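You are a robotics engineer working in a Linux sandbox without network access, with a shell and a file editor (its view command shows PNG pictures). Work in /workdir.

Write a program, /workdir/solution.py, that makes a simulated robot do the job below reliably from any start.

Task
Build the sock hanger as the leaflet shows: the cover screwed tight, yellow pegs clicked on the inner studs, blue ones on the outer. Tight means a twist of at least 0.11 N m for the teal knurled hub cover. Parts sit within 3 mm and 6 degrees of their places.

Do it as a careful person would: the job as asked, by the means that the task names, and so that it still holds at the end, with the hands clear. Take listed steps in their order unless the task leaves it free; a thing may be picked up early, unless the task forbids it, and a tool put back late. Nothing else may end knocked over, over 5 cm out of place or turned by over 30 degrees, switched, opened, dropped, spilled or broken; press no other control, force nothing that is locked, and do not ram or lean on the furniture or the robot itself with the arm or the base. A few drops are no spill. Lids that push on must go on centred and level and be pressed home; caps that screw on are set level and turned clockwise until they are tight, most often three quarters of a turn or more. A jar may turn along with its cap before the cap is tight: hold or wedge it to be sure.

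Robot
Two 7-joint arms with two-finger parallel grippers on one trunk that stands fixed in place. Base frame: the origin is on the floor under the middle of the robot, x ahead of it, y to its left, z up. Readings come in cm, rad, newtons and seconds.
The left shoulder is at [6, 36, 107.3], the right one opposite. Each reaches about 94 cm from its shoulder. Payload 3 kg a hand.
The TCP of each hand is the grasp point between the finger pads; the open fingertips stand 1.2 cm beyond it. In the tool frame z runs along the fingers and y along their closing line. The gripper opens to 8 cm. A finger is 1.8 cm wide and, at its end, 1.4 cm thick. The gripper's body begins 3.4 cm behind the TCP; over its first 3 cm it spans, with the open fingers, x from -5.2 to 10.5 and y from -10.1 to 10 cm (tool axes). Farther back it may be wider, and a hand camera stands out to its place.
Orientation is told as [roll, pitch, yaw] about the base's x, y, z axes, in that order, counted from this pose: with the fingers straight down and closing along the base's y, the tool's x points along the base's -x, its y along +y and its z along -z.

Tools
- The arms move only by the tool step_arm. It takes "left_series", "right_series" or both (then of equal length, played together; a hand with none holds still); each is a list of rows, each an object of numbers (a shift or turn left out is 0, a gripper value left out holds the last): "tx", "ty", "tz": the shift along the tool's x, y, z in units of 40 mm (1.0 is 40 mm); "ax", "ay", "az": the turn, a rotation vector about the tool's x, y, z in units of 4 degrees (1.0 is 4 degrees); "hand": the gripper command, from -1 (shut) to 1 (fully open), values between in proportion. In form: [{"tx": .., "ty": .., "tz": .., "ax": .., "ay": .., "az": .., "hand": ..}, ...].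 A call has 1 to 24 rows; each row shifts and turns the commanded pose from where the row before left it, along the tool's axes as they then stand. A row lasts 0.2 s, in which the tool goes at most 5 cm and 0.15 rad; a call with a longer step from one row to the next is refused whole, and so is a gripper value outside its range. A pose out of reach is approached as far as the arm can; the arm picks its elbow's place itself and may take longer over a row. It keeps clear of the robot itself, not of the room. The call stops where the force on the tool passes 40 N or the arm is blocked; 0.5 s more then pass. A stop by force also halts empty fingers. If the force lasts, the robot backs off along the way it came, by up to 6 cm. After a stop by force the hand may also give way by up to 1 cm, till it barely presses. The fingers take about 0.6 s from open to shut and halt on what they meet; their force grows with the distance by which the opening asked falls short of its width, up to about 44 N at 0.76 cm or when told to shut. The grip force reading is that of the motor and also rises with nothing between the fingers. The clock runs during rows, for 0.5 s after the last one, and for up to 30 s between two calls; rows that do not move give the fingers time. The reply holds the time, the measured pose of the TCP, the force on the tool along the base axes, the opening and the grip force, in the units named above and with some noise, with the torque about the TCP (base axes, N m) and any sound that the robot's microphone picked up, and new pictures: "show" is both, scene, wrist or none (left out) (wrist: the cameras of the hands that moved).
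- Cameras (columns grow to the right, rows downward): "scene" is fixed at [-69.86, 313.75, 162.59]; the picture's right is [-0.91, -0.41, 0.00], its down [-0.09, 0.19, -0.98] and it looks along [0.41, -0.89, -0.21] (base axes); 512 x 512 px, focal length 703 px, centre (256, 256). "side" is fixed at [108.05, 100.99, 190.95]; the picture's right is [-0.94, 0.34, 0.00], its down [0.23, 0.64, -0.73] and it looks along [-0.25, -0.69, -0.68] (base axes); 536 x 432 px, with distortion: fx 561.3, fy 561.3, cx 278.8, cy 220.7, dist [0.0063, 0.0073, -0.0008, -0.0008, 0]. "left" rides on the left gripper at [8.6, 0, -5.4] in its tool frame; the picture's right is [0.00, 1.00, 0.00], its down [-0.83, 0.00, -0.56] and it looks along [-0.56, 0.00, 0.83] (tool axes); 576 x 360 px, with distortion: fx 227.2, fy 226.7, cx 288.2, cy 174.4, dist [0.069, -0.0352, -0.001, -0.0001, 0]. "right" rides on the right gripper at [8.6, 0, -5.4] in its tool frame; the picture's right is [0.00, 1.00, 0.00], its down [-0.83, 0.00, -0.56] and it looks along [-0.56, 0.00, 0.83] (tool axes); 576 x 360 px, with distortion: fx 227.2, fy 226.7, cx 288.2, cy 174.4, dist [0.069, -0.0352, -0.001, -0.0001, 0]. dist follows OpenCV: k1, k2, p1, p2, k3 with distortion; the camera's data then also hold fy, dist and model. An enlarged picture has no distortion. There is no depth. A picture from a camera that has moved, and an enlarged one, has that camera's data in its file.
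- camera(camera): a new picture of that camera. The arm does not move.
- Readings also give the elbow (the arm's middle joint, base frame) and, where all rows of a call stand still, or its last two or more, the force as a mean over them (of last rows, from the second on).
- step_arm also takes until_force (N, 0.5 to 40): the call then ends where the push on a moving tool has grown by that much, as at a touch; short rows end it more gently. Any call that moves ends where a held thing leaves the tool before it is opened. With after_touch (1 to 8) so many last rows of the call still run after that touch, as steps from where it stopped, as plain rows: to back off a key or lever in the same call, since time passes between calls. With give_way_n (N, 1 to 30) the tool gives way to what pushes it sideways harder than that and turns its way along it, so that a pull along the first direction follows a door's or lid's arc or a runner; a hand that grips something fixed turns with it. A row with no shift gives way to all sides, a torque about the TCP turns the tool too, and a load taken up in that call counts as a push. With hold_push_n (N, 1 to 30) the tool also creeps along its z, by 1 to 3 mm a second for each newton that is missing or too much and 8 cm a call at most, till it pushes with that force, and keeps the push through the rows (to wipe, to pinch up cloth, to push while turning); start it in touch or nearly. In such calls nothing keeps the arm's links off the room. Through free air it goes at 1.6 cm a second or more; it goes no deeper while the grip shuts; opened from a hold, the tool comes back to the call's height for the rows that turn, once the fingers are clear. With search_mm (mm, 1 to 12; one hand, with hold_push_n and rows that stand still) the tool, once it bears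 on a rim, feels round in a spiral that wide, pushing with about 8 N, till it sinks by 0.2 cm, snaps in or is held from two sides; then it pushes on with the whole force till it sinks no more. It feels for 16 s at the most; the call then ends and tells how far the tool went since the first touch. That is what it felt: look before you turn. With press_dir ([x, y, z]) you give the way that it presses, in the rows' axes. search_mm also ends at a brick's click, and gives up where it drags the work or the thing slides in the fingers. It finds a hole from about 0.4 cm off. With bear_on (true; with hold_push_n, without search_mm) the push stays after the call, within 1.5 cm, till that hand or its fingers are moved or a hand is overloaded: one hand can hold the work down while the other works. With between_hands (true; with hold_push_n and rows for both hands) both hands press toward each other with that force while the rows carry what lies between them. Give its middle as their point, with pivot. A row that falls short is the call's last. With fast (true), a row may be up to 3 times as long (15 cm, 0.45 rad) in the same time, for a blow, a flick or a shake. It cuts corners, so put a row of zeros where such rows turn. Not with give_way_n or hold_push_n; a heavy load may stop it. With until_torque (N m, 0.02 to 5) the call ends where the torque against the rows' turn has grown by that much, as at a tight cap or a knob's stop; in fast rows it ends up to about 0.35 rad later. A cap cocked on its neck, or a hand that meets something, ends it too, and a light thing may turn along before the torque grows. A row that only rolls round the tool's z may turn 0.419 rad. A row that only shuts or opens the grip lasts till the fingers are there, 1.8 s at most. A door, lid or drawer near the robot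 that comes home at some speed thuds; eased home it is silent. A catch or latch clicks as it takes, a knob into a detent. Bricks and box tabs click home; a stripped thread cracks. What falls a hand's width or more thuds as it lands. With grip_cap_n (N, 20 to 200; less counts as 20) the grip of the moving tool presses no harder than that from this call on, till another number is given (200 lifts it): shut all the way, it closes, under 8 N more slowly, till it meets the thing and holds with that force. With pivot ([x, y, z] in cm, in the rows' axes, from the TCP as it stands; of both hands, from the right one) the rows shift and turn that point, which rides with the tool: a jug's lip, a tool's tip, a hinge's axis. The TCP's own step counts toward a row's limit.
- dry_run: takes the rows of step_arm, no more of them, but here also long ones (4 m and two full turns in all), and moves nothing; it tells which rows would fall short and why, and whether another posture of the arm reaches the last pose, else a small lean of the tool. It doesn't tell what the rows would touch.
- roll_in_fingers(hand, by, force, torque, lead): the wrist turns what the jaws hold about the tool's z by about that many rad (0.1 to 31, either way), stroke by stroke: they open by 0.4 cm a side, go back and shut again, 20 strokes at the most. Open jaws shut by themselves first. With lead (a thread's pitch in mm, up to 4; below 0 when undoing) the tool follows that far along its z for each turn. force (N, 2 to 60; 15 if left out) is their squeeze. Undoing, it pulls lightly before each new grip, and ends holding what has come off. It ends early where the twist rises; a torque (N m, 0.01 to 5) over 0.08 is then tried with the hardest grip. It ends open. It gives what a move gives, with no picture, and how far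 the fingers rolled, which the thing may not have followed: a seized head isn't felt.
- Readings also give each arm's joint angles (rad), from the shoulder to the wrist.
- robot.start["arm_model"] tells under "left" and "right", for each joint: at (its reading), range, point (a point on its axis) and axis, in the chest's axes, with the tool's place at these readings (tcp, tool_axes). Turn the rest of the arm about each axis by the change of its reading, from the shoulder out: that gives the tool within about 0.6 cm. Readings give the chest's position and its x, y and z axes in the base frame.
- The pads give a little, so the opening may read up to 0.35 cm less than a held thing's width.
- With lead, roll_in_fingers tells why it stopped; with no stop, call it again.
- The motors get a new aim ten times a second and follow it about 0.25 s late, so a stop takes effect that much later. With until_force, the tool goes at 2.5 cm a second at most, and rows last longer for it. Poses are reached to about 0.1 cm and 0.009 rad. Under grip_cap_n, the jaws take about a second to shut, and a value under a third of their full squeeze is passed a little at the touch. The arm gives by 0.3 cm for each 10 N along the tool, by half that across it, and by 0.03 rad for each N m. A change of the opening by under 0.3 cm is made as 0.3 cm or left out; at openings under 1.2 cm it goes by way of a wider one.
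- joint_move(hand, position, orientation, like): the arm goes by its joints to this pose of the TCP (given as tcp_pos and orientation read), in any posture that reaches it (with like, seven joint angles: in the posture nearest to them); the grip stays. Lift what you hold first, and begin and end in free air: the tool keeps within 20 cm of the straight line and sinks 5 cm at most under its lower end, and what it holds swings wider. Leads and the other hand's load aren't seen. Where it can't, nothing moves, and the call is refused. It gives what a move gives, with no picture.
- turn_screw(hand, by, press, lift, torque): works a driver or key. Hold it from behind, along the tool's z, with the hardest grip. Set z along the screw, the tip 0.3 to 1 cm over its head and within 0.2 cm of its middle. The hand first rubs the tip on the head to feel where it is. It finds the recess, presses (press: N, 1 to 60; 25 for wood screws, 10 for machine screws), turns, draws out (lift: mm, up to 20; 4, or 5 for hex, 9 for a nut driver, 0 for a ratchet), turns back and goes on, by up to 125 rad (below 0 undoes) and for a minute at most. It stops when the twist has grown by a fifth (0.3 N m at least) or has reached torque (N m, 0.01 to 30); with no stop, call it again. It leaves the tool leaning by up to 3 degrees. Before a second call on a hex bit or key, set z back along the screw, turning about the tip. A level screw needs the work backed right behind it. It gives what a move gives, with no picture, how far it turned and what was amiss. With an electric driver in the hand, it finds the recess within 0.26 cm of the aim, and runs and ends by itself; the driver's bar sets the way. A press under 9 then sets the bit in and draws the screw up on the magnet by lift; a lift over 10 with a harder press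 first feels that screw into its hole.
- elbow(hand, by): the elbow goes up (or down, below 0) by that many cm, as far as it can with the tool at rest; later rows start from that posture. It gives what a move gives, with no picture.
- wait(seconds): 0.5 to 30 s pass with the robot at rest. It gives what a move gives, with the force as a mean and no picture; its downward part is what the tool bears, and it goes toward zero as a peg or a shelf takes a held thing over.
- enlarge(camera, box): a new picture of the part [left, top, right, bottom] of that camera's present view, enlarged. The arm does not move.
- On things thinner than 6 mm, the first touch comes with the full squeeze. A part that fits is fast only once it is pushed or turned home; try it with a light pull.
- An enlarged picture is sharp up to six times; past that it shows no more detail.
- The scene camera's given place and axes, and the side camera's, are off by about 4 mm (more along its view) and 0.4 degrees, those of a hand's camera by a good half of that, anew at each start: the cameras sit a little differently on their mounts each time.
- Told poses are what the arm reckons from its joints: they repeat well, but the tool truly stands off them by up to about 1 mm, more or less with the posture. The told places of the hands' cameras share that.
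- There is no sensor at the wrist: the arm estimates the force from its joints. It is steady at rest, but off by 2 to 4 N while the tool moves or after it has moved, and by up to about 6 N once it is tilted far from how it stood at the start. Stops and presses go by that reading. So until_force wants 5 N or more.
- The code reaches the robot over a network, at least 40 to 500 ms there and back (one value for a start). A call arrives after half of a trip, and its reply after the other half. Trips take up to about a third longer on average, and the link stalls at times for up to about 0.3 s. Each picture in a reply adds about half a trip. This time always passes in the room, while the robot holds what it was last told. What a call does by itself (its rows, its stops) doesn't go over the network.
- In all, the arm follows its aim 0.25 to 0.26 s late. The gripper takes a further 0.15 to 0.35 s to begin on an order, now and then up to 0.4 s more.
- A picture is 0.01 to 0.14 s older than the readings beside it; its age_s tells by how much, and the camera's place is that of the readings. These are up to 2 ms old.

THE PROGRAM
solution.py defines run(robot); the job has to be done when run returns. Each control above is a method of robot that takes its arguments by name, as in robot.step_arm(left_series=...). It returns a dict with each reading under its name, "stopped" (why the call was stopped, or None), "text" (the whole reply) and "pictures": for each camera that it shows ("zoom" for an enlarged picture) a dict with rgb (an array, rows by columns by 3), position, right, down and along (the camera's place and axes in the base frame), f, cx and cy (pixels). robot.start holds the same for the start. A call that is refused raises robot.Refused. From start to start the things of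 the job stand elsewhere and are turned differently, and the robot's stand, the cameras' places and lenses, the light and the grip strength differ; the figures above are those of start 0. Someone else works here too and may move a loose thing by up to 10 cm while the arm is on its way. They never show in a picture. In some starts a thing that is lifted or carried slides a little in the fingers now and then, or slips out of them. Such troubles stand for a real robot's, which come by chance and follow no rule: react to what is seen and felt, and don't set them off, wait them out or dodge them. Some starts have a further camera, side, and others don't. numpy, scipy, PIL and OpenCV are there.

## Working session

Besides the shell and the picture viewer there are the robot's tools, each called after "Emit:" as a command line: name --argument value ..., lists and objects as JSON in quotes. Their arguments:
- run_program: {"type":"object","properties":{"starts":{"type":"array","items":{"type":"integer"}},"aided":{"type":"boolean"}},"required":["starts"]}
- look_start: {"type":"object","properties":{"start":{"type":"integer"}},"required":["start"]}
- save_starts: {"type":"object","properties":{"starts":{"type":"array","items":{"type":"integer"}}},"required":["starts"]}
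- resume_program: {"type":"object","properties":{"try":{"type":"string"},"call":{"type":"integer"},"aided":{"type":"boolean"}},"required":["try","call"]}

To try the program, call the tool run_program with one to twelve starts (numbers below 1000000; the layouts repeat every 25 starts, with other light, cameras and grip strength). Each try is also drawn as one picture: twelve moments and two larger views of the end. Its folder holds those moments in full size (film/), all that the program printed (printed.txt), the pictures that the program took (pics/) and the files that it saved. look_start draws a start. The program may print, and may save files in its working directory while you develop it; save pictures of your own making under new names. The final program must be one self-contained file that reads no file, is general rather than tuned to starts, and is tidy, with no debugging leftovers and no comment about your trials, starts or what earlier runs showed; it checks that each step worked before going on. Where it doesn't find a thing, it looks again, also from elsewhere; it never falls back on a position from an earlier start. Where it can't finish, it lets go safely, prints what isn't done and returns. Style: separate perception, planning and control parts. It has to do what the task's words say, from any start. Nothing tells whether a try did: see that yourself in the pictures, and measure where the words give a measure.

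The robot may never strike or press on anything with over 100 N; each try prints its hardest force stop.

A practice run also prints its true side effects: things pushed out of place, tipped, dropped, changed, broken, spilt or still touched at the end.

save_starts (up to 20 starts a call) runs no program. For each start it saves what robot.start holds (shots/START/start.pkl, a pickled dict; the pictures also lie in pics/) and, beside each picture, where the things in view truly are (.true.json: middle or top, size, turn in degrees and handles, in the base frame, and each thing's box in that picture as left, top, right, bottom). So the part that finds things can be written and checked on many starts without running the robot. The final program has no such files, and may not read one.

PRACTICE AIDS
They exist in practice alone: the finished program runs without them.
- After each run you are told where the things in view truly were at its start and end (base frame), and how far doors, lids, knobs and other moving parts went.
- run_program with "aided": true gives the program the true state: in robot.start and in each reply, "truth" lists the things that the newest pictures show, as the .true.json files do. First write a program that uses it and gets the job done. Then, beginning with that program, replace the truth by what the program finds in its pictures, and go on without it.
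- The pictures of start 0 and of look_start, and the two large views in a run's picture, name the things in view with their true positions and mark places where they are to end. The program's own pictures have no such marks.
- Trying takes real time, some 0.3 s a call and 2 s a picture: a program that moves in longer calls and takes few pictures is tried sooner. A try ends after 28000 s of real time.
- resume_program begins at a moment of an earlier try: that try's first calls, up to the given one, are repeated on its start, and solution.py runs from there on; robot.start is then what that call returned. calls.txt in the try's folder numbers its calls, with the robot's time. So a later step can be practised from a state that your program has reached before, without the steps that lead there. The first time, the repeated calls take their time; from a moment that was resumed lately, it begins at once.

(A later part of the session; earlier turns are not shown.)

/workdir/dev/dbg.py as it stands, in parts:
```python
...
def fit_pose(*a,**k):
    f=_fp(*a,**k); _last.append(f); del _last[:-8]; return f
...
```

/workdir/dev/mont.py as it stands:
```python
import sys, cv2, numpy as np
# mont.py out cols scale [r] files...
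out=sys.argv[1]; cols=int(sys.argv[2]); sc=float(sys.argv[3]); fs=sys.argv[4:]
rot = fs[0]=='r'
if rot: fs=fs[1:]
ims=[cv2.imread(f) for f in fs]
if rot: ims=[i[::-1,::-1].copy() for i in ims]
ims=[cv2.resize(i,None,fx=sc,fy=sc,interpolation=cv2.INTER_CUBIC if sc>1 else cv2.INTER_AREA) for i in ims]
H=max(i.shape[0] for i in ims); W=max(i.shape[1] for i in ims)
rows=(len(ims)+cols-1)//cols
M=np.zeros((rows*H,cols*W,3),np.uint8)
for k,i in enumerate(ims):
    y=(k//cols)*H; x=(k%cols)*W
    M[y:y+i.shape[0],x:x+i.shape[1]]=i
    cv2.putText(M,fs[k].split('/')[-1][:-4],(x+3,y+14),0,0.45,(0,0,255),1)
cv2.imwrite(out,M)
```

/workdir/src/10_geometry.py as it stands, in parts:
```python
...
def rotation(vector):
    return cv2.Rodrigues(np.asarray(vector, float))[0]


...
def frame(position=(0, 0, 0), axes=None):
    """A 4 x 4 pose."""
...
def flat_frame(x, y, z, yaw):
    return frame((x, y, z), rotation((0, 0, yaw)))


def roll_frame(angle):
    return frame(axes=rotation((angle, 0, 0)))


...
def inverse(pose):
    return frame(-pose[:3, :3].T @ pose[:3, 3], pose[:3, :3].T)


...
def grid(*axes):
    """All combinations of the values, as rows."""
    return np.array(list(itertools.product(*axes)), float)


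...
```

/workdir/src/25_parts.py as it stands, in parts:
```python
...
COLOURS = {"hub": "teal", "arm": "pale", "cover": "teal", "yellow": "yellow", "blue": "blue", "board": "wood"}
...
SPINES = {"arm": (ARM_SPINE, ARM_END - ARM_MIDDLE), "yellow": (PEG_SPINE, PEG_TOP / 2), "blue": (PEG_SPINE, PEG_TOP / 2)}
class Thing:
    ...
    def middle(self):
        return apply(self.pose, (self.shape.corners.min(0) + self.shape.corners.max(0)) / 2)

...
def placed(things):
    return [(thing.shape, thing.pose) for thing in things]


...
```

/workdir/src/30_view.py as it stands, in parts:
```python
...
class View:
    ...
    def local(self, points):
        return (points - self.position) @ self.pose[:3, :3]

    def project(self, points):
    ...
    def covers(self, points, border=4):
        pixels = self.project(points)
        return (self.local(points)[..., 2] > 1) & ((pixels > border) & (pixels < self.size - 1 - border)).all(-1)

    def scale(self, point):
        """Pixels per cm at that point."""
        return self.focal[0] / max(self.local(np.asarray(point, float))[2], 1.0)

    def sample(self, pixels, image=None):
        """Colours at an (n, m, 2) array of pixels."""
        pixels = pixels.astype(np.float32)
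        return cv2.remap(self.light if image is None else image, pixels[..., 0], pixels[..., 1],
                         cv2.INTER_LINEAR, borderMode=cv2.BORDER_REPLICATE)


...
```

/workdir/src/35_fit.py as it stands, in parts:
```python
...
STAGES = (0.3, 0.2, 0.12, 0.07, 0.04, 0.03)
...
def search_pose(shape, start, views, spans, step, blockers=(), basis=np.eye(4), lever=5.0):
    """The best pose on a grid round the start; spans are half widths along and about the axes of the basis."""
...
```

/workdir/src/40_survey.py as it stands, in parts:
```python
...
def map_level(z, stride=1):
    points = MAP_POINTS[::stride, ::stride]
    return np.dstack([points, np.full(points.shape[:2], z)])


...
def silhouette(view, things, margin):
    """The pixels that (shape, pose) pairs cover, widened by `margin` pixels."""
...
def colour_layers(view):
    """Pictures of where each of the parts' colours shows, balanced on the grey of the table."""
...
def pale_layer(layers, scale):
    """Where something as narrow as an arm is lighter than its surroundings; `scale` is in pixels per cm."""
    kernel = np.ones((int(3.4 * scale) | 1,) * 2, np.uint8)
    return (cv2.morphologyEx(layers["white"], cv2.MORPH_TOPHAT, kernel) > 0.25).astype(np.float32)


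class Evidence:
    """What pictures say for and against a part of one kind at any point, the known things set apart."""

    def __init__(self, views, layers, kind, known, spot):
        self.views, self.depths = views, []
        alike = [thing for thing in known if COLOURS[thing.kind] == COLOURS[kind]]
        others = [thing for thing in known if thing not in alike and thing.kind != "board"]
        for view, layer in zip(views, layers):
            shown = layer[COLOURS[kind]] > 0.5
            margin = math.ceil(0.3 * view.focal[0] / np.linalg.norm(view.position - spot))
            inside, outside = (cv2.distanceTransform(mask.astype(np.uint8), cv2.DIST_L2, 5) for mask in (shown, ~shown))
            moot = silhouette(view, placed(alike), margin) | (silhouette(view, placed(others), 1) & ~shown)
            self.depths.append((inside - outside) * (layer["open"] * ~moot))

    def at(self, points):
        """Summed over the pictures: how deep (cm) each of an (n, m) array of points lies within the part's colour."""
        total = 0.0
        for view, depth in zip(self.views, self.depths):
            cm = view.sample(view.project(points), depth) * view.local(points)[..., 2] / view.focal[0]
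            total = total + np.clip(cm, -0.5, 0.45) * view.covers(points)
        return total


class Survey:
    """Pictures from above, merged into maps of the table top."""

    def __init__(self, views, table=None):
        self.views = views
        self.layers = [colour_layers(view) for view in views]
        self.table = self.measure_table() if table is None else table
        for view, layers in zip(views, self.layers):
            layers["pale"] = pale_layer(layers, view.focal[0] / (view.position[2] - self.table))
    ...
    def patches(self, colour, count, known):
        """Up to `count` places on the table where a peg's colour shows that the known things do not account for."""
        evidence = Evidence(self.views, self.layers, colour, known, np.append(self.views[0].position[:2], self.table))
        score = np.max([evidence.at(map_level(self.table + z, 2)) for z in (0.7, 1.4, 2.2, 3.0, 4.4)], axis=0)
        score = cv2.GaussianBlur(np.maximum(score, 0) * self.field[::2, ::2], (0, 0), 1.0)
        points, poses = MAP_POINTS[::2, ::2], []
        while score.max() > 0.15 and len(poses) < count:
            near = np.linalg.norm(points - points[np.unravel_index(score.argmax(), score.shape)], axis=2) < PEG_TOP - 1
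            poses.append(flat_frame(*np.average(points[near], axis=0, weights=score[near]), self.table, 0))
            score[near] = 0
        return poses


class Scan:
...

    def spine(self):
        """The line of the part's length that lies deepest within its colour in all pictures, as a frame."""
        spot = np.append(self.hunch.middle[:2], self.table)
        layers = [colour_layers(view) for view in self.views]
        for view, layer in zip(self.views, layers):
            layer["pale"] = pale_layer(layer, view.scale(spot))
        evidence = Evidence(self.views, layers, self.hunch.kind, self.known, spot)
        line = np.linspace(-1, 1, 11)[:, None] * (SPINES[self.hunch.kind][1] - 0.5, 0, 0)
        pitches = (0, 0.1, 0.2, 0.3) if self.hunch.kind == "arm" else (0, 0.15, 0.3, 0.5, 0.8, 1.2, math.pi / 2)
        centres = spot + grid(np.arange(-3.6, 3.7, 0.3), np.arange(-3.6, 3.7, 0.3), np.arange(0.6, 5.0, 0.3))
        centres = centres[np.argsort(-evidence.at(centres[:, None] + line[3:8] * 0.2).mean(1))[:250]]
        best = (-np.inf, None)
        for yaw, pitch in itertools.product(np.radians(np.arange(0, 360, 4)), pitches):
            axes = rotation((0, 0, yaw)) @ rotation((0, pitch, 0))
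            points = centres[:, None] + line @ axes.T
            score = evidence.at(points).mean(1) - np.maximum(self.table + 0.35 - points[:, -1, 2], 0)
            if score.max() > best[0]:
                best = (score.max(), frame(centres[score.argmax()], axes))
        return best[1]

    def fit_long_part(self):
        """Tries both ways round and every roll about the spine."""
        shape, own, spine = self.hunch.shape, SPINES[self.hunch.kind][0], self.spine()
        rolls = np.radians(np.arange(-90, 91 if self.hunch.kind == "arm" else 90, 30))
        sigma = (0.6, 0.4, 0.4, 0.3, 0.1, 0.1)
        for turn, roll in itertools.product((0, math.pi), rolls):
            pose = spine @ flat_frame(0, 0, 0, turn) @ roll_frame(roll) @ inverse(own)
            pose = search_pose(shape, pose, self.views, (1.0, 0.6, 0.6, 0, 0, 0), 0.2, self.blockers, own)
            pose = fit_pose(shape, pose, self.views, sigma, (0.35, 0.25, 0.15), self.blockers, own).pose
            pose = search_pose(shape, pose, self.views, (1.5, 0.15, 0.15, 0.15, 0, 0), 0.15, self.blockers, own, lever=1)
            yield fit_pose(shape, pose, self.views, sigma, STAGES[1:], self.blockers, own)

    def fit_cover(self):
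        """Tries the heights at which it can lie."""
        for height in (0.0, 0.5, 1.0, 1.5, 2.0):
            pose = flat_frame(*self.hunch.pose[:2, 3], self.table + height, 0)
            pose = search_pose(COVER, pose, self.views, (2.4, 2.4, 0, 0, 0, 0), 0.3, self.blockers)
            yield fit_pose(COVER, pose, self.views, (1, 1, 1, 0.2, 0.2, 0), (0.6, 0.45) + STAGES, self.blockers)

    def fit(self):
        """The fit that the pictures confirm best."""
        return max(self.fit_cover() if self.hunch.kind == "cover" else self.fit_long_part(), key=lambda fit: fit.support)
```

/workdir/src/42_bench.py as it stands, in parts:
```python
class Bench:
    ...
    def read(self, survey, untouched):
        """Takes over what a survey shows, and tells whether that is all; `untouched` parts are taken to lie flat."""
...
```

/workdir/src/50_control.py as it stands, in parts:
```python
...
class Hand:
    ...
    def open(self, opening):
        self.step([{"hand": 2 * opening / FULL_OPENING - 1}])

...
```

View /tmp/m.png

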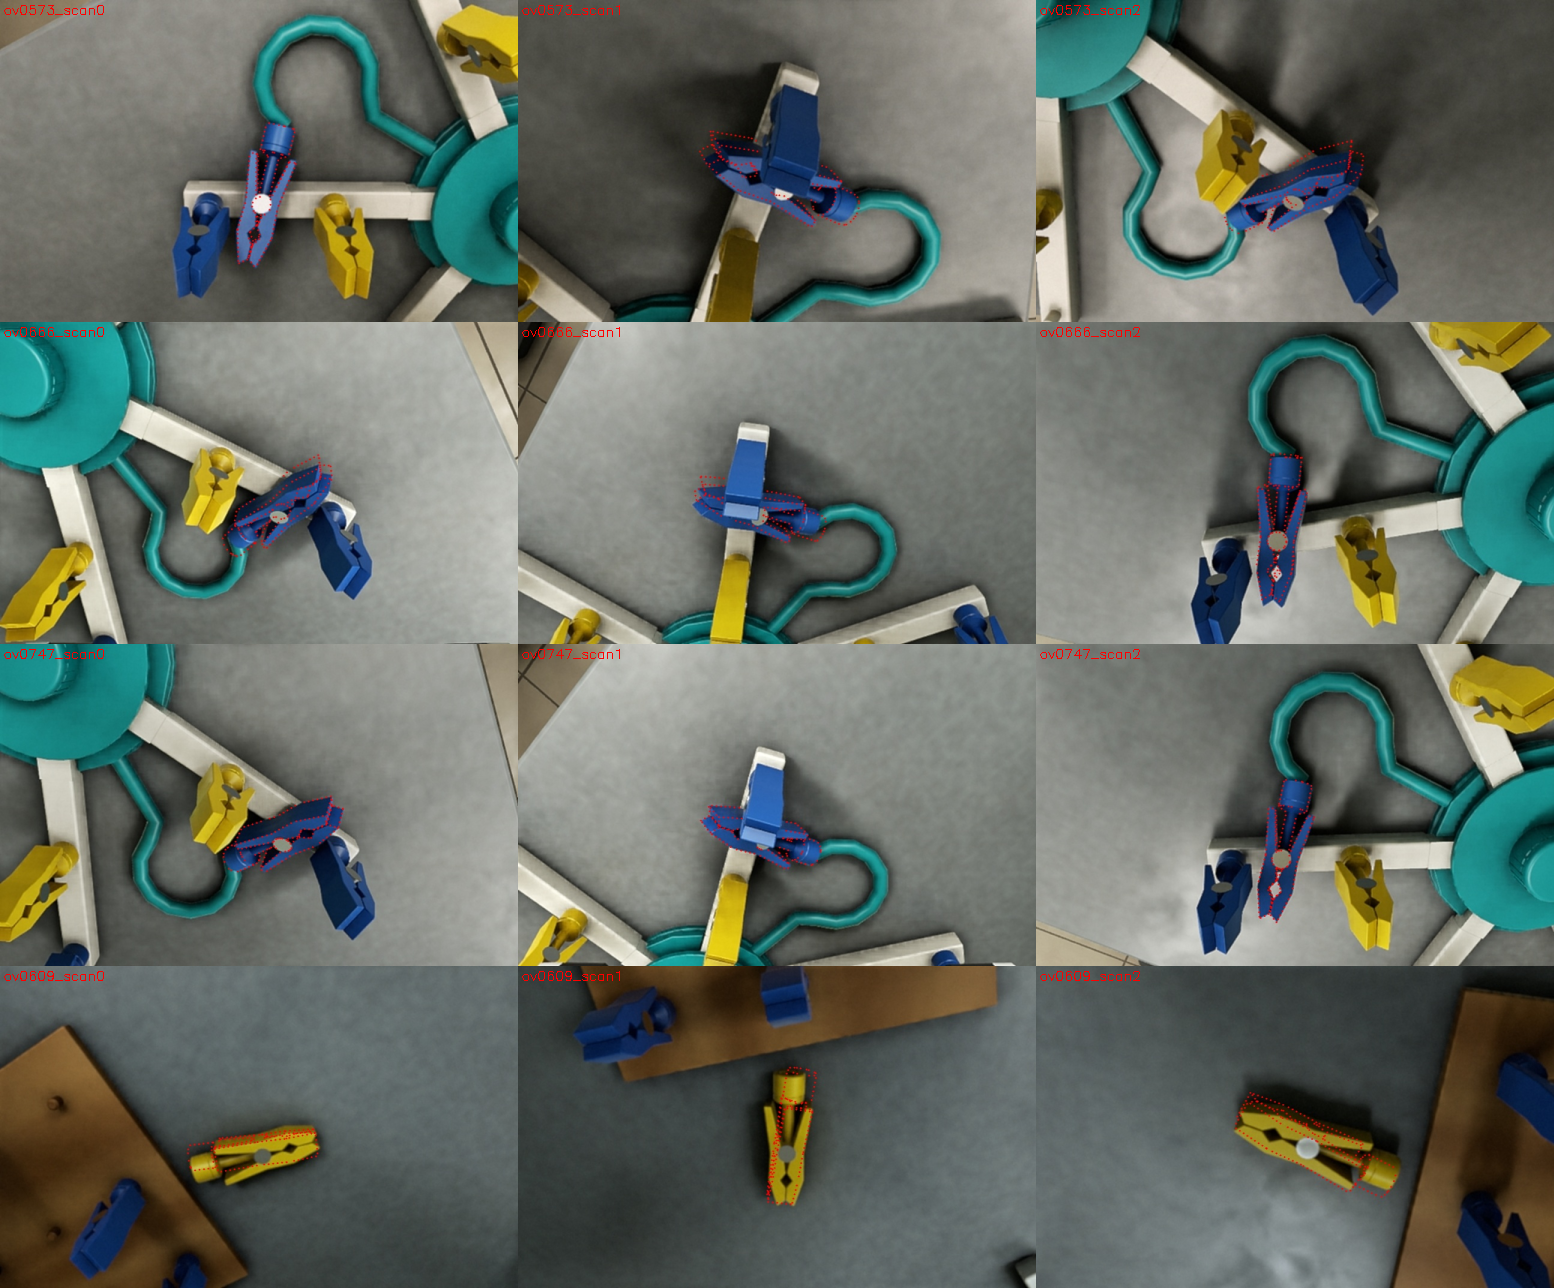

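```bash
cd /workdir; cat dev/t12.py; cat dev/lib.py | head -60; cat dev/mk.sh; ls runs/*/scan*.pkl | wc -l; ls runs/*/bench*.pkl | wc -l
```

```text
"""offline Scan test on scan*.pkl: python3 dev/t12.py files..."""
import sys,glob,pickle,time,types
src=''.join(open(f).read() for f in sorted(glob.glob('/workdir/src/*.py')))
S=types.ModuleType('S'); exec(compile(src,'S','exec'),S.__dict__)
import numpy as np, cv2, math
np.set_printoptions(precision=2,suppress=True,linewidth=200)
def load(f):
    d=pickle.load(open(f,'rb')); views=[]
    for v in d['views']:
        p=np.array(v['pose']); rgb=cv2.imdecode(np.frombuffer(v['rgb'],np.uint8),1)
        view=S.View(dict(rgb=rgb,position=p[:3,3],right=p[:3,0],down=p[:3,1],along=p[:3,2],f=v['f'],cx=v['c'][0],cy=v['c'][1]))
        view.tool=np.array(v['tool']); view.blockers=[(S.Shape(screens=S.gripper_pieces(8.0)),view.tool)]; views.append(view)
    return S.Scan(views,S.Thing(*d['hunch']),[S.Thing(*k) for k in d['known']],d['table'])
def desc(t): return f"{t.kind} mid{t.middle} up{t.pose[2,:3]} yaw {math.degrees(S.yaw_of(t.pose)):.0f}"
def draw(sc,pose,out):
    ims=[]
    for v in sc.views:
        im=v.rgb[...,::-1].copy()
        for u in v.project(S.apply(pose,sc.hunch.shape.trace(v,pose,sc.blockers,spacing=4)[2])): cv2.circle(im,tuple(u.round().astype(int)),1,(0,0,255),-1)
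        ims.append(im)
    cv2.imwrite(out,np.hstack(ims))
if __name__=='__main__':
    verbose='-v' in sys.argv
    for f in [a for a in sys.argv[1:] if a!='-v']:
        sc=load(f); t=time.time()
        if verbose and sc.hunch.kind!='cover':
            sp=sc.spine(); print('  spine',sp[:3,3],sp[:3,0])
            for fit in sc.fit_long_part(): print('    ',round(fit.support,2),fit.count,desc(S.Thing(sc.hunch.kind,fit.pose)))
        fit=sc.fit(); print(f.split('/')[-2],f.split('/')[-1],round(fit.support,2),fit.count,desc(S.Thing(sc.hunch.kind,fit.pose)),f'{time.time()-t:.1f}s',flush=True)
import math, json, glob, sys, pickle
import cv2
import numpy as np
from scipy.spatial import ConvexHull
from scipy.spatial.transform import Rotation
np.set_printoptions(precision=3,suppress=True,linewidth=160)
for f in sorted(glob.glob("/workdir/src/*.py")):
    exec(compile(open(f).read(),f,'exec'))
def loadpic(path):
    d=json.load(open(path.replace('.png','.json')))
    d={k:(np.array(v) if isinstance(v,list) else v) for k,v in d.items()}
    d['rgb']=cv2.imread(path)[...,::-1].copy()
    return d
def overlay(view,items,sc=2,blockers=()):
    im=cv2.resize(view.rgb[...,::-1],None,fx=sc,fy=sc,interpolation=cv2.INTER_CUBIC)
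    for sh,pose in items:
        e,t,p,tg=sh.trace(view,pose,blockers,spacing=4)
        for u in view.project(apply(pose,p)):
            cv2.circle(im,tuple(((u+0.5)*sc*8-4).round().astype(int)),6,(0,0,255),-1,cv2.LINE_AA,3)
    return im
def tile(ims,cols,name):
    H=max(i.shape[0] for i in ims); W=max(i.shape[1] for i in ims)
    M=np.zeros(((len(ims)+cols-1)//cols*H,cols*W,3),np.uint8)
    for k,i in enumerate(ims): M[(k//cols)*H:(k//cols)*H+i.shape[0],(k%cols)*W:(k%cols)*W+i.shape[1]]=i
    cv2.imwrite(name,M)
def shape_fit(groups,params,sig,reaches=(8,6,5,4,3,3,2,2,2)):
    """groups: list of (views, mountfn(params), builder(params)->kwargs, posefn(params)); fits all params with sig>0"""
    keys=[k for k in params if sig.get(k,0)>0]; p0=dict(params)
    for reach in reaches:
        Js=[];rs=[];ws=[]
        for views,mf,build,pf in groups:
            kw=build(params); sh=Shape(**kw); pose=pf(params)
            alts=[]
            for k in keys:
                q=dict(params); q[k]+=1e-4; kq=build(q)
                alts.append((np.vstack(list(kq.get('solids',[]))+list(kq.get('marks',[]))),pf(q),mf(q)))
            for v in views:
                v.remount(mf(params))
                e,t,p,tg=sh.trace(v,pose,spacing=3)
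                if len(p)==0: continue
                px,n,al=edge_normals(v,pose,p,tg); off,st=find_edges(v,px,n,al,reach)
                J=[]
                for C,po,m in alts:
                    v.remount(m); pp=C[sh.ends[e,0]]*(1-t)+C[sh.ends[e,1]]*t
                    J.append(((v.project(apply(po,pp))-px)*n).sum(1)/1e-4)
                v.remount(mf(params))
                Js.append(np.array(J).T); rs.append(off); ws.append(np.clip((st-2)/10,0,1))
        J=np.vstack(Js); r=np.concatenate(rs); w0=np.concatenate(ws)
        S=np.array([sig[k] for k in keys]); cur=np.array([params[k]-p0[k] for k in keys]); d=np.zeros(len(keys))
        for it in range(5):
            w=w0/(1+((r-J@d)/(0.4*reach))**2)**2/10
            d=np.linalg.solve(J.T@(J*w[:,None])+np.diag(1/S**2),J.T@(w*r)-cur/S**2)
        for k,x in zip(keys,d): params[k]+=x
    print('med abs',np.median(np.abs(r[w0>0.5])),len(r))
    return params
def tw(p): return np.concatenate([p[:3,3],np.degrees(rotvec(p[:3,:3]))])
def xyyaw(p): return np.array([*p[:3,3],np.degrees(yaw_of(p))])
def hand_view(path,width=8,mount=np.zeros(6)):
    v=View(loadpic(path),mount); v.tool=v.told@inverse(CAMERA_IN_TOOL); v.blockers=[(Shape(screens=gripper_pieces(width)),v.tool)]; return v
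#!/bin/bash
# mk.sh experiment.py : build solution.py from src + dbg + experiment
cd /workdir; cat src/*.py dev/dbg.py "$@" > solution.py; python3 -m py_compile solution.py
100
47
```

```bash
cd /workdir; grep -h SCAN runs/02[34]*/log.txt | awk '{print $3}' | sort | uniq -c | awk '{printf "%s:%s ",$2,$1}'; echo; grep SCAN runs/02[34]*/log.txt | awk '{s=substr($4,3)+0; if (s<0.72) print}' | cut -c6-200; python3 dev/t12.py -v runs/024_start415/scan0609.pkl runs/024_start408/scan0573.pkl runs/024_start408/scan0822.pkl
```

```text
s=0.02:1 s=0.33:1 s=0.34:4 s=0.35:1 s=0.36:1 s=0.37:3 s=0.38:3 s=0.39:1 s=0.40:1 s=0.41:2 s=0.43:1 s=0.44:2 s=0.47:1 s=0.48:1 s=0.52:1 s=0.57:1 s=0.60:2 s=0.63:1 s=0.65:1 s=0.66:1 s=0.67:1 s=0.68:1 s=0.72:1 s=0.73:3 s=0.74:1 s=0.75:1 s=0.76:6 s=0.78:1 s=0.80:2 s=0.81:4 s=0.82:4 s=0.83:4 s=0.84:5 s=0.85:6 s=0.86:8 s=0.87:5 s=0.88:6 s=0.89:8 s=0.90:2 s=0.93:1 
023_start402/log.txt:  SCAN 701 s=0.67 n=541 b[ 69.8 -19.4   0. ] -> b[ 70.  -19.4 149. ](z74.9 up[ 1.   -0.   -0.07]) low -0.07
023_start402/log.txt:  SCAN 708 s=0.63 n=667 b[ 80.3 -30.6   0. ] -> b[ 80.1 -30.6  93.5](z75.7 up[ 1.    0.02 -0.06]) low 0.76
023_start404/log.txt:  SCAN 541 s=0.37 n=564 b[ 62.9 -10.1   0. ] -> b[ 62.8 -10.4 -96.6] low 0.88
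023_start404/log.txt:  SCAN 572 s=0.41 n=481 b[ 62.9 -10.3   0. ] -> b[ 63.2 -10.4  50.6] low 0.93
024_start406/log.txt:  SCAN 390 s=0.60 n=717 y[ 76.8 -38.5   0. ] -> y[ 76.9 -38.7  30.9](z75.6 up[ 0.  1. -0.]) low 0.85
024_start406/log.txt:  SCAN 446 s=0.52 n=751 y[ 82.4 -35.7   0. ] -> y[ 82.5 -35.8 -17.2](z76.0 up[ 0.34  0.92 -0.17]) low 0.67
024_start406/log.txt:  SCAN 510 s=0.66 n=787 y[ 76.8 -38.5   0. ] -> y[ 76.8 -38.4  31.2](z75.5 up[ 0.03  1.   -0.04]) low 0.62
024_start406/log.txt:  SCAN 612 s=0.68 n=543 b[ 73.6 -18.9   0. ] -> b[ 73.7 -18.9 -64.2] low -0.07
024_start406/log.txt:  SCAN 650 s=0.44 n=734 b[62.1  3.8  0. ] -> b[62.1  3.9  9.5](z75.5 up[0.12 0.99 0.11]) low 0.38
024_start408/log.txt:  SCAN 109 s=0.34 n=907 a[ 92.9   6.1 -79.9] -> a[92.9  5.8 95.9](z75.5 up[-0.11 -0.05  0.99]) low -0.44
024_start408/log.txt:  SCAN 573 s=0.48 n=689 b[62.4 -2.5  0. ] -> b[62.5 -2.9 53. ](z75.9 up[0.12 0.94 0.33]) low 0.14
024_start408/log.txt:  SCAN 666 s=0.44 n=645 b[63.6 18.5  0. ] -> b[ 63.   18.5 -76.7](z75.7 up[0.1  0.98 0.19]) low 0.36
024_start408/log.txt:  SCAN 673 s=0.35 n=322 b[59.2 20.4  0. ] -> b[ 61.7  18.1 -62.1](z76.3 up[0.35 0.16 0.92]) low -1.02
024_start408/log.txt:  SCAN 704 s=0.34 n=599 b[63.5 18.6  0. ] -> b[ 63.3  18.7 101.1](z76.7 up[ 0.19  0.34 -0.92]) low -0.59
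024_start408/log.txt:  SCAN 767 s=0.02 n=618 b[ 63.   18.5 -73.6](z76.1 up[0.11 0.88 0.46]) -> b[ 65.1  21.7 160.7](z79.7 up[-0.87 -0.15  0.48]) low 3.48
024_start408/log.txt:  SCAN 822 s=0.40 n=639 b[66.8  8.   0. ] -> b[  67.8    8.3 -178.2](z77.4 up[-0.66  0.2  -0.72]) low 0.63
024_start408/log.txt:  SCAN 866 s=0.37 n=569 b[66.8  8.   0. ] -> b[  67.5    8.1 -161.9](z76.5 up[-0.69  0.12 -0.71]) low -0.25
024_start408/log.txt:  SCAN 910 s=0.34 n=549 b[66.8  8.   0. ] -> b[ 66.7   8.2 -85.2](z75.4 up[ 0.91  0.41 -0.02]) low 0.1
024_start408/log.txt:  SCAN 954 s=0.38 n=494 b[66.8  8.   0. ] -> b[68.   8.  -1.6](z76.3 up[0.34 0.12 0.93]) low -0.99
024_start408/log.txt:  SCAN 998 s=0.41 n=635 b[66.8  8.   0. ] -> b[ 66.7   8.1 -78.6](z75.8 up[0.14 0.95 0.28]) low 0.13
024_start408/log.txt:  SCAN 1042 s=0.38 n=595 b[66.9  8.   0. ] -> b[  68.6    8.6 -171.4](z76.2 up[-0.65  0.21 -0.73]) low -0.57
024_start408/log.txt:  SCAN 1086 s=0.37 n=610 b[66.8  8.   0. ] -> b[  67.4    8.4 -172.3](z77.1 up[-0.67  0.16 -0.73]) low 0.29
024_start408/log.txt:  SCAN 1130 s=0.36 n=660 b[66.8  8.   0. ] -> b[ 66.5   8.  -78.8](z75.4 up[0.04 1.   0.02]) low 0.62
024_start408/log.txt:  SCAN 1174 s=0.38 n=584 b[66.8  8.   0. ] -> b[ 67.9   8.  116. ](z76.1 up[-0.1   0.37 -0.92]) low -1.21
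024_start408/log.txt:  SCAN 1218 s=0.39 n=627 b[66.8  8.   0. ] -> b[ 66.5   8.  -76.2](z75.6 up[0.1  0.98 0.18]) low 0.33
024_start409/log.txt:  SCAN 341 s=0.34 n=691 y[ 73.8 -13.9   0. ] -> y[  73.7  -13.5 -166.9](z74.9 up[-1.   -0.04  0.05]) low -0.43
024_start410/log.txt:  SCAN 458 s=0.43 n=631 y[ 74.1 -16.4   0. ] -> y[  73.9  -16.1 -159.9](z74.6 up[-0.89  0.45  0.02]) low -0.57
024_start411/log.txt:  SCAN 405 s=0.47 n=685 b[ 65.8 -29.7   0. ] -> b[  65.7  -29.5 -126.7](z75.0 up[-0.36  0.93  0.1 ]) low -0.3
024_start411/log.txt:  SCAN 488 s=0.65 n=667 b[ 78.3 -12.    0. ] -> b[ 78.2 -12.  134.3](z75.7 up[-0.97  0.06  0.24]) low 0.05
024_start412/log.txt:  SCAN 230 s=0.60 n=1059 c[63.7 -2.8  0. ] -> c[63.3 -2.9  1.3](z76.3 up[ 0.25 -0.17  0.95]) low -0.02
024_start413/log.txt:  SCAN 280 s=0.57 n=1032 c[ 57.4 -25.    0. ] -> c[ 57.4 -24.9  -0. ] low 0.02
024_start415/log.txt:  SCAN 609 s=0.33 n=657 y[ 82.5 -18.9   0. ] -> y[ 82.3 -19.2 -13. ](z74.6 up[-0.99 -0.12  0.05]) low -0.7
  spine [ 82.5  -19.46  74.67] [-0.62 -0.79  0.  ]
     0.25 647 yellow mid[ 82.42 -18.9   74.56] up[-1.    0.01  0.01] yaw -68
     0.3 684 yellow mid[ 82.8  -19.44  74.79] up[-0.9   0.44  0.04] yaw -41
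     0.28 740 yellow mid[ 82.53 -19.13  74.41] up[-0.45  0.89  0.02] yaw -39
     0.3 767 yellow mid[ 82.19 -19.14  74.24] up[ 0.05  1.   -0.01] yaw -37
     0.27 724 yellow mid[ 82.49 -19.13  74.07] up[0.35 0.94 0.02] yaw -38
     0.32 664 yellow mid[ 82.46 -18.97  74.28] up[0.94 0.35 0.04] yaw -32
     0.33 657 yellow mid[ 82.26 -19.17  74.56] up[-0.99 -0.12  0.05] yaw -13
     0.3 575 yellow mid[ 82.39 -19.21  74.66] up[-0.95  0.32  0.02] yaw 138
     0.33 741 yellow mid[ 82.71 -19.38  74.71] up[-0.5   0.86  0.01] yaw 145
     0.31 773 yellow mid[ 82.29 -19.03  75.04] up[0.1  0.99 0.07] yaw 145
     0.27 706 yellow mid[ 82.09 -19.01  74.77] up[ 0.69  0.72 -0.01] yaw 143
     0.28 682 yellow mid[ 82.62 -19.43  74.34] up[ 0.86  0.51 -0.01] yaw 142
024_start415 scan0609.pkl 0.33 657 yellow mid[ 82.26 -19.17  74.56] up[-0.99 -0.12  0.05] yaw -13 9.1s
  spine [62.05 -2.49 75.3 ] [-0.73  0.61 -0.3 ]
     0.33 546 blue mid[62.37 -2.99 75.66] up[-0.95 -0.07 -0.3 ] yaw -28
     0.3 537 blue mid[62.06 -3.26 75.74] up[-0.88  0.35 -0.32] yaw -94
     0.33 688 blue mid[62.37 -3.01 75.83] up[-0.14  0.95 -0.29] yaw -127
     0.27 458 blue mid[62.15 -2.7  74.53] up[ 0.1   0.96 -0.27] yaw -134
     0.29 639 blue mid[62.73 -2.8  75.43] up[ 0.6   0.73 -0.32] yaw -145
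     0.32 554 blue mid[62.6  -2.86 75.68] up[ 0.87  0.39 -0.31] yaw -164
     0.3 521 blue mid[62.39 -2.9  75.31] up[-0.93  0.19  0.32] yaw -10
     0.3 555 blue mid[62.6  -2.85 75.58] up[-0.9   0.29  0.33] yaw 5
     0.38 680 blue mid[62.47 -3.05 75.57] up[-0.13  0.96  0.27] yaw 48
     0.43 677 blue mid[62.55 -2.97 75.58] up[0.03 0.97 0.25] yaw 50
     0.48 689 blue mid[62.52 -2.92 75.92] up[0.12 0.94 0.33] yaw 53
     0.29 594 blue mid[62.54 -2.92 75.82] up[0.89 0.32 0.33] yaw 92
024_start408 scan0573.pkl 0.48 689 blue mid[62.52 -2.92 75.92] up[0.12 0.94 0.33] yaw 53 11.4s
  spine [67.73  7.99 76.5 ] [ 0.62  0.33 -0.72]
     0.3 604 blue mid[68.97  9.01 75.83] up[-0.69 -0.14 -0.71] yaw -138
     0.4 639 blue mid[67.75  8.34 77.4 ] up[-0.66  0.2  -0.72] yaw -178
     0.3 627 blue mid[69.31  8.85 74.67] up[-0.37  0.57 -0.73] yaw 142
     0.31 693 blue mid[68.34  8.4  76.41] up[ 0.16  0.66 -0.73] yaw 110
     0.31 626 blue mid[69.07  9.04 75.79] up[ 0.46  0.5  -0.73] yaw 85
     0.32 583 blue mid[68.66  8.03 75.23] up[ 0.65  0.22 -0.73] yaw 52
     0.34 600 blue mid[67.86  8.27 76.86] up[-0.69  0.04  0.72] yaw -148
     0.31 572 blue mid[69.25  8.83 75.4 ] up[-0.57  0.42  0.7 ] yaw -105
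     0.31 663 blue mid[68.74  8.57 75.87] up[-0.37  0.61  0.7 ] yaw -84
     0.35 708 blue mid[66.52  7.97 76.56] up[-0.03  0.69  0.73] yaw -72
     0.31 692 blue mid[67.71  7.97 75.6 ] up[0.34 0.63 0.7 ] yaw -42
     0.3 648 blue mid[67.69  8.24 76.92] up[0.59 0.37 0.72] yaw -16
024_start408 scan0822.pkl 0.4 639 blue mid[67.75  8.34 77.4 ] up[-0.66  0.2  -0.72] yaw -178 12.5s
```

```bash
cd /workdir; mkdir -p bak/d && cp src/* bak/d/; python3 - <<'E'
import re
p='src/40_survey.py'; s=open(p).read()
a=s.index('class Evidence:'); b=s.index('class Survey:')
s=s[:a]+'''class Evidence:
    """What pictures say for and against a part of one kind at any point, the known things set apart."""

    def __init__(self, views, layers, kind, known, spot):
        self.views, self.depths = views, []
        alike = [thing for thing in known if COLOURS[thing.kind] == COLOURS[kind]]
        others = [thing for thing in known if thing not in alike and thing.kind != "board"]
        for view, layer in zip(views, layers):
            margin = math.ceil(0.3 * view.focal[0] / np.linalg.norm(view.position - spot))
            taken = silhouette(view, placed(alike), margin)
            shown = (layer[COLOURS[kind]] > 0.5) & ~taken
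            disc = cv2.getStructuringElement(cv2.MORPH_ELLIPSE, (4 * margin + 1,) * 2)
            shown = cv2.morphologyEx(shown.astype(np.uint8), cv2.MORPH_CLOSE, disc) > 0
            moot = (taken | silhouette(view, placed(others), 1)) & ~shown
            inside, outside = (cv2.distanceTransform(mask.astype(np.uint8), cv2.DIST_L2, 5)
                               for mask in (shown | moot, ~shown))
            self.depths.append((inside - outside) * (layer["open"] * ~moot))

    def at(self, points):
        """For each picture: how deep (cm) each of an (n, m) array of points lies within the part's colour."""
        return np.array([np.clip(view.sample(view.project(points), depth) * view.local(points)[..., 2] / view.focal[0],
                                 -0.5, 0.6) * view.covers(points) for view, depth in zip(self.views, self.depths)])


'''+s[b:]
s=s.replace("score = np.max([evidence.at(map_level(self.table + z, 2)) for z","score = np.max([evidence.at(map_level(self.table + z, 2)).sum(0) for z")
a=s.index('    def spine(self):'); b=s.index('    def fit_cover(self):')
s=s[:a]+'''    def spine(self):
        """The line of the part's length that accounts for most of its colour in the pictures, as a frame."""
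        spot = np.append(self.hunch.middle[:2], self.table)
        layers = [colour_layers(view) for view in self.views]
        for view, layer in zip(self.views, layers):
            layer["pale"] = pale_layer(layer, view.scale(spot))
        evidence = Evidence(self.views, layers, self.hunch.kind, self.known, spot)
        line = np.linspace(-1, 1, 11)[:, None] * (SPINES[self.hunch.kind][1] - 0.3, 0, 0)
        pitches = np.arange(0, 0.35, 0.1) if self.hunch.kind == "arm" else np.linspace(0, math.pi / 2, 11)
        centres = spot + grid(np.arange(-3.6, 3.7, 0.3), np.arange(-3.6, 3.7, 0.3), np.arange(0.6, 5.0, 0.3))
        centres = centres[np.argsort(-evidence.at(centres[:, None] + line[3:8] * 0.2).mean((0, 2)))[:300]]
        rays = np.array([(spot - view.position) / math.dist(spot, view.position) for view in self.views])
        best = (-np.inf, None)
        for yaw, pitch in itertools.product(np.radians(np.arange(0, 360, 5)), pitches):
            axes = rotation((0, 0, yaw)) @ rotation((0, pitch, 0))
            points = centres[:, None] + line @ axes.T
            lengths = np.linalg.norm(np.cross(rays, axes[:, 0]), axis=1) + 0.2
            score = lengths @ evidence.at(points).mean(2) - np.maximum(self.table + 0.45 - points[:, -1, 2], 0)
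            if score.max() > best[0]:
                best = (score.max(), frame(centres[score.argmax()], axes))
        return best[1]

    def refine(self, pose):
        """Searches and fits a long part near a pose."""
        shape, own = self.hunch.shape, SPINES[self.hunch.kind][0]
        lever = SPINES[self.hunch.kind][1]
        sigma = (0.6, 0.4, 0.4, 0.3, 0.1, 0.1)
        for spans in ((1.0, 0.4, 0.4, 0, 0, 0), (0, 0.2, 0.4, 0, 0.6 / lever, 0.4 / lever)):
            pose = search_pose(shape, pose, self.views, spans, 0.2, self.blockers, own, lever)
        pose = fit_pose(shape, pose, self.views, sigma, (0.35, 0.25, 0.15), self.blockers, own).pose
        pose = search_pose(shape, pose, self.views, (1.5, 0.15, 0.15, 0.15, 0, 0), 0.15, self.blockers, own, lever=1)
        return fit_pose(shape, pose, self.views, sigma, STAGES[1:], self.blockers, own)

    def fit_long_part(self):
        """Tries both ways round and every roll about the spine, and goes on from the best fits."""
        own, spine = SPINES[self.hunch.kind][0], self.spine()
        rolls = np.radians(np.arange(-90, 91 if self.hunch.kind == "arm" else 90, 30))
        fits = [self.refine(spine @ flat_frame(0, 0, 0, turn) @ roll_frame(roll) @ inverse(own))
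                for turn, roll in itertools.product((0, math.pi), rolls)]
        for _ in range(2):
            fits += [self.refine(fit.pose) for fit in sorted(fits, key=lambda fit: -fit.support)[:2]]
        return fits

'''+s[b:]
open(p,'w').write(s)
E
cat > dev/hard.txt <<'E'
runs/023_start404/scan0541.pkl
runs/023_start404/scan0572.pkl
runs/024_start406/scan0446.pkl
runs/024_start406/scan0650.pkl
runs/024_start408/scan0109.pkl
runs/024_start408/scan0573.pkl
runs/024_start408/scan0666.pkl
runs/024_start408/scan0704.pkl
runs/024_start408/scan0822.pkl
runs/024_start408/scan0866.pkl
runs/024_start408/scan0910.pkl
runs/024_start408/scan0954.pkl
runs/024_start408/scan0998.pkl
runs/024_start408/scan1042.pkl
runs/024_start409/scan0341.pkl
runs/024_start410/scan0458.pkl
runs/024_start411/scan0405.pkl
runs/024_start415/scan0609.pkl
E
export OMP_NUM_THREADS=1; ls $(cat dev/hard.txt) 2>/dev/null | xargs -P2 -n9 python3 dev/t12.py
```

```text
023_start404 scan0541.pkl 0.8 592 blue mid[ 62.99 -10.41  78.49] up[-0.04  0.01  1.  ] yaw -114 8.2s
024_start408 scan0866.pkl 0.85 706 blue mid[66.53  7.93 76.04] up[0.14 0.88 0.46] yaw -73 8.9s
023_start404 scan0572.pkl 0.82 527 blue mid[ 62.98 -10.41  78.53] up[-0.04  0.    1.  ] yaw -115 7.0s
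024_start408 scan0910.pkl 0.8 661 blue mid[66.53  7.94 76.06] up[0.13 0.88 0.46] yaw -73 8.1s
024_start406 scan0446.pkl 0.86 741 yellow mid[ 82.39 -35.78  75.79] up[ 0.35  0.94 -0.02] yaw -11 6.8s
024_start408 scan0954.pkl 0.86 693 blue mid[66.53  7.94 76.06] up[0.13 0.88 0.46] yaw -73 8.6s
024_start406 scan0650.pkl 0.78 729 blue mid[62.    3.72 75.66] up[0.02 0.95 0.31] yaw 7 8.6s
024_start408 scan0998.pkl 0.81 648 blue mid[66.52  7.95 76.1 ] up[0.12 0.88 0.46] yaw -73 8.0s
024_start408 scan0109.pkl 0.43 842 arm mid[93.29  5.87 74.74] up[0.01 0.28 0.96] yaw 96 4.2s
024_start408 scan1042.pkl 0.85 687 blue mid[66.54  7.94 76.09] up[0.13 0.88 0.46] yaw -73 8.6s
024_start408 scan0573.pkl 0.87 672 blue mid[62.44 -2.9  76.13] up[0.1  0.87 0.47] yaw 53 8.1s
024_start409 scan0341.pkl 0.88 789 yellow mid[ 73.76 -13.8   75.12] up[-0.13  0.98 -0.13] yaw 154 8.0s
024_start408 scan0666.pkl 0.81 653 blue mid[62.98 18.47 76.09] up[0.12 0.88 0.46] yaw -73 8.0s
024_start410 scan0458.pkl 0.84 724 yellow mid[ 73.99 -16.09  74.5 ] up[-0.01  1.   -0.01] yaw -159 5.5s
024_start408 scan0704.pkl 0.83 690 blue mid[62.98 18.45 76.08] up[0.13 0.87 0.47] yaw -73 8.5s
024_start411 scan0405.pkl 0.7 724 blue mid[ 65.58 -29.64  74.93] up[ 0.    1.   -0.02] yaw -128 4.6s
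024_start415 scan0609.pkl 0.86 762 yellow mid[ 82.38 -19.2   74.68] up[-0.01  1.   -0.01] yaw 154 5.9s
024_start408 scan0822.pkl 0.85 691 blue mid[66.55  7.95 76.09] up[0.14 0.88 0.45] yaw -73 8.5s
```

```bash
cd /workdir; export OMP_NUM_THREADS=1; ls runs/*/scan*.pkl | grep -v -f dev/hard.txt | xargs -P2 -n10 python3 dev/t12.py > /tmp/reg.txt; awk '{print $3}' /tmp/reg.txt | sort | uniq -c | awk '{printf "%s:%s ",$2,$1}'; echo; awk '$3<0.72' /tmp/reg.txt; R=runs/024_start408; python3 dev/mont.py /tmp/m.png 3 0.6 $R/ov0109_scan?.jpg;  grep -vE "^    [0-9]+ t=|TRUTH" runs/024_start408/log.txt | awk '/^> fit_arm 8/{f=1} f' | cut -c1-260 | head -70
```

```text
0.02:1 0.57:1 0.6:2 0.64:1 0.66:1 0.68:2 0.69:1 0.7:1 0.73:3 0.75:4 0.76:2 0.78:1 0.79:1 0.8:3 0.81:3 0.82:5 0.83:6 0.84:5 0.85:6 0.86:12 0.87:3 0.88:4 0.89:10 0.9:3 0.93:1 
024_start406 scan0390.pkl 0.6 717 yellow mid[ 76.9  -38.73  75.62] up[0. 1. 0.] yaw 31 7.5s
023_start402 scan0701.pkl 0.69 535 blue mid[ 70.01 -19.44  74.9 ] up[-1.    0.   -0.07] yaw -30 6.3s
023_start402 scan0708.pkl 0.66 656 blue mid[ 80.12 -30.56  75.74] up[-1.   -0.01 -0.07] yaw -91 4.9s
024_start406 scan0510.pkl 0.68 786 yellow mid[ 76.78 -38.38  75.49] up[ 0.01  1.   -0.01] yaw 31 6.7s
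024_start406 scan0612.pkl 0.68 543 blue mid[ 73.7  -18.94  77.25] up[-0. -0.  1.] yaw 116 5.8s
024_start408 scan0767.pkl 0.02 525 blue mid[66.07 23.71 80.52] up[-0.33  0.33  0.88] yaw 152 4.3s
024_start411 scan0367.pkl 0.7 703 blue mid[ 75.58 -14.43  75.25] up[ 0.99  0.01 -0.16] yaw 127 6.4s
024_start411 scan0488.pkl 0.64 675 blue mid[ 78.24 -12.05  75.68] up[-0.97  0.06  0.25] yaw 134 6.3s
024_start412 scan0230.pkl 0.6 1059 cover mid[63.28 -2.87 76.3 ] up[ 0.25 -0.17  0.95] yaw 1 1.3s
024_start413 scan0280.pkl 0.57 1032 cover mid[ 57.38 -24.93  75.15] up[-0.   -0.01  1.  ] yaw -0 1.0s
```

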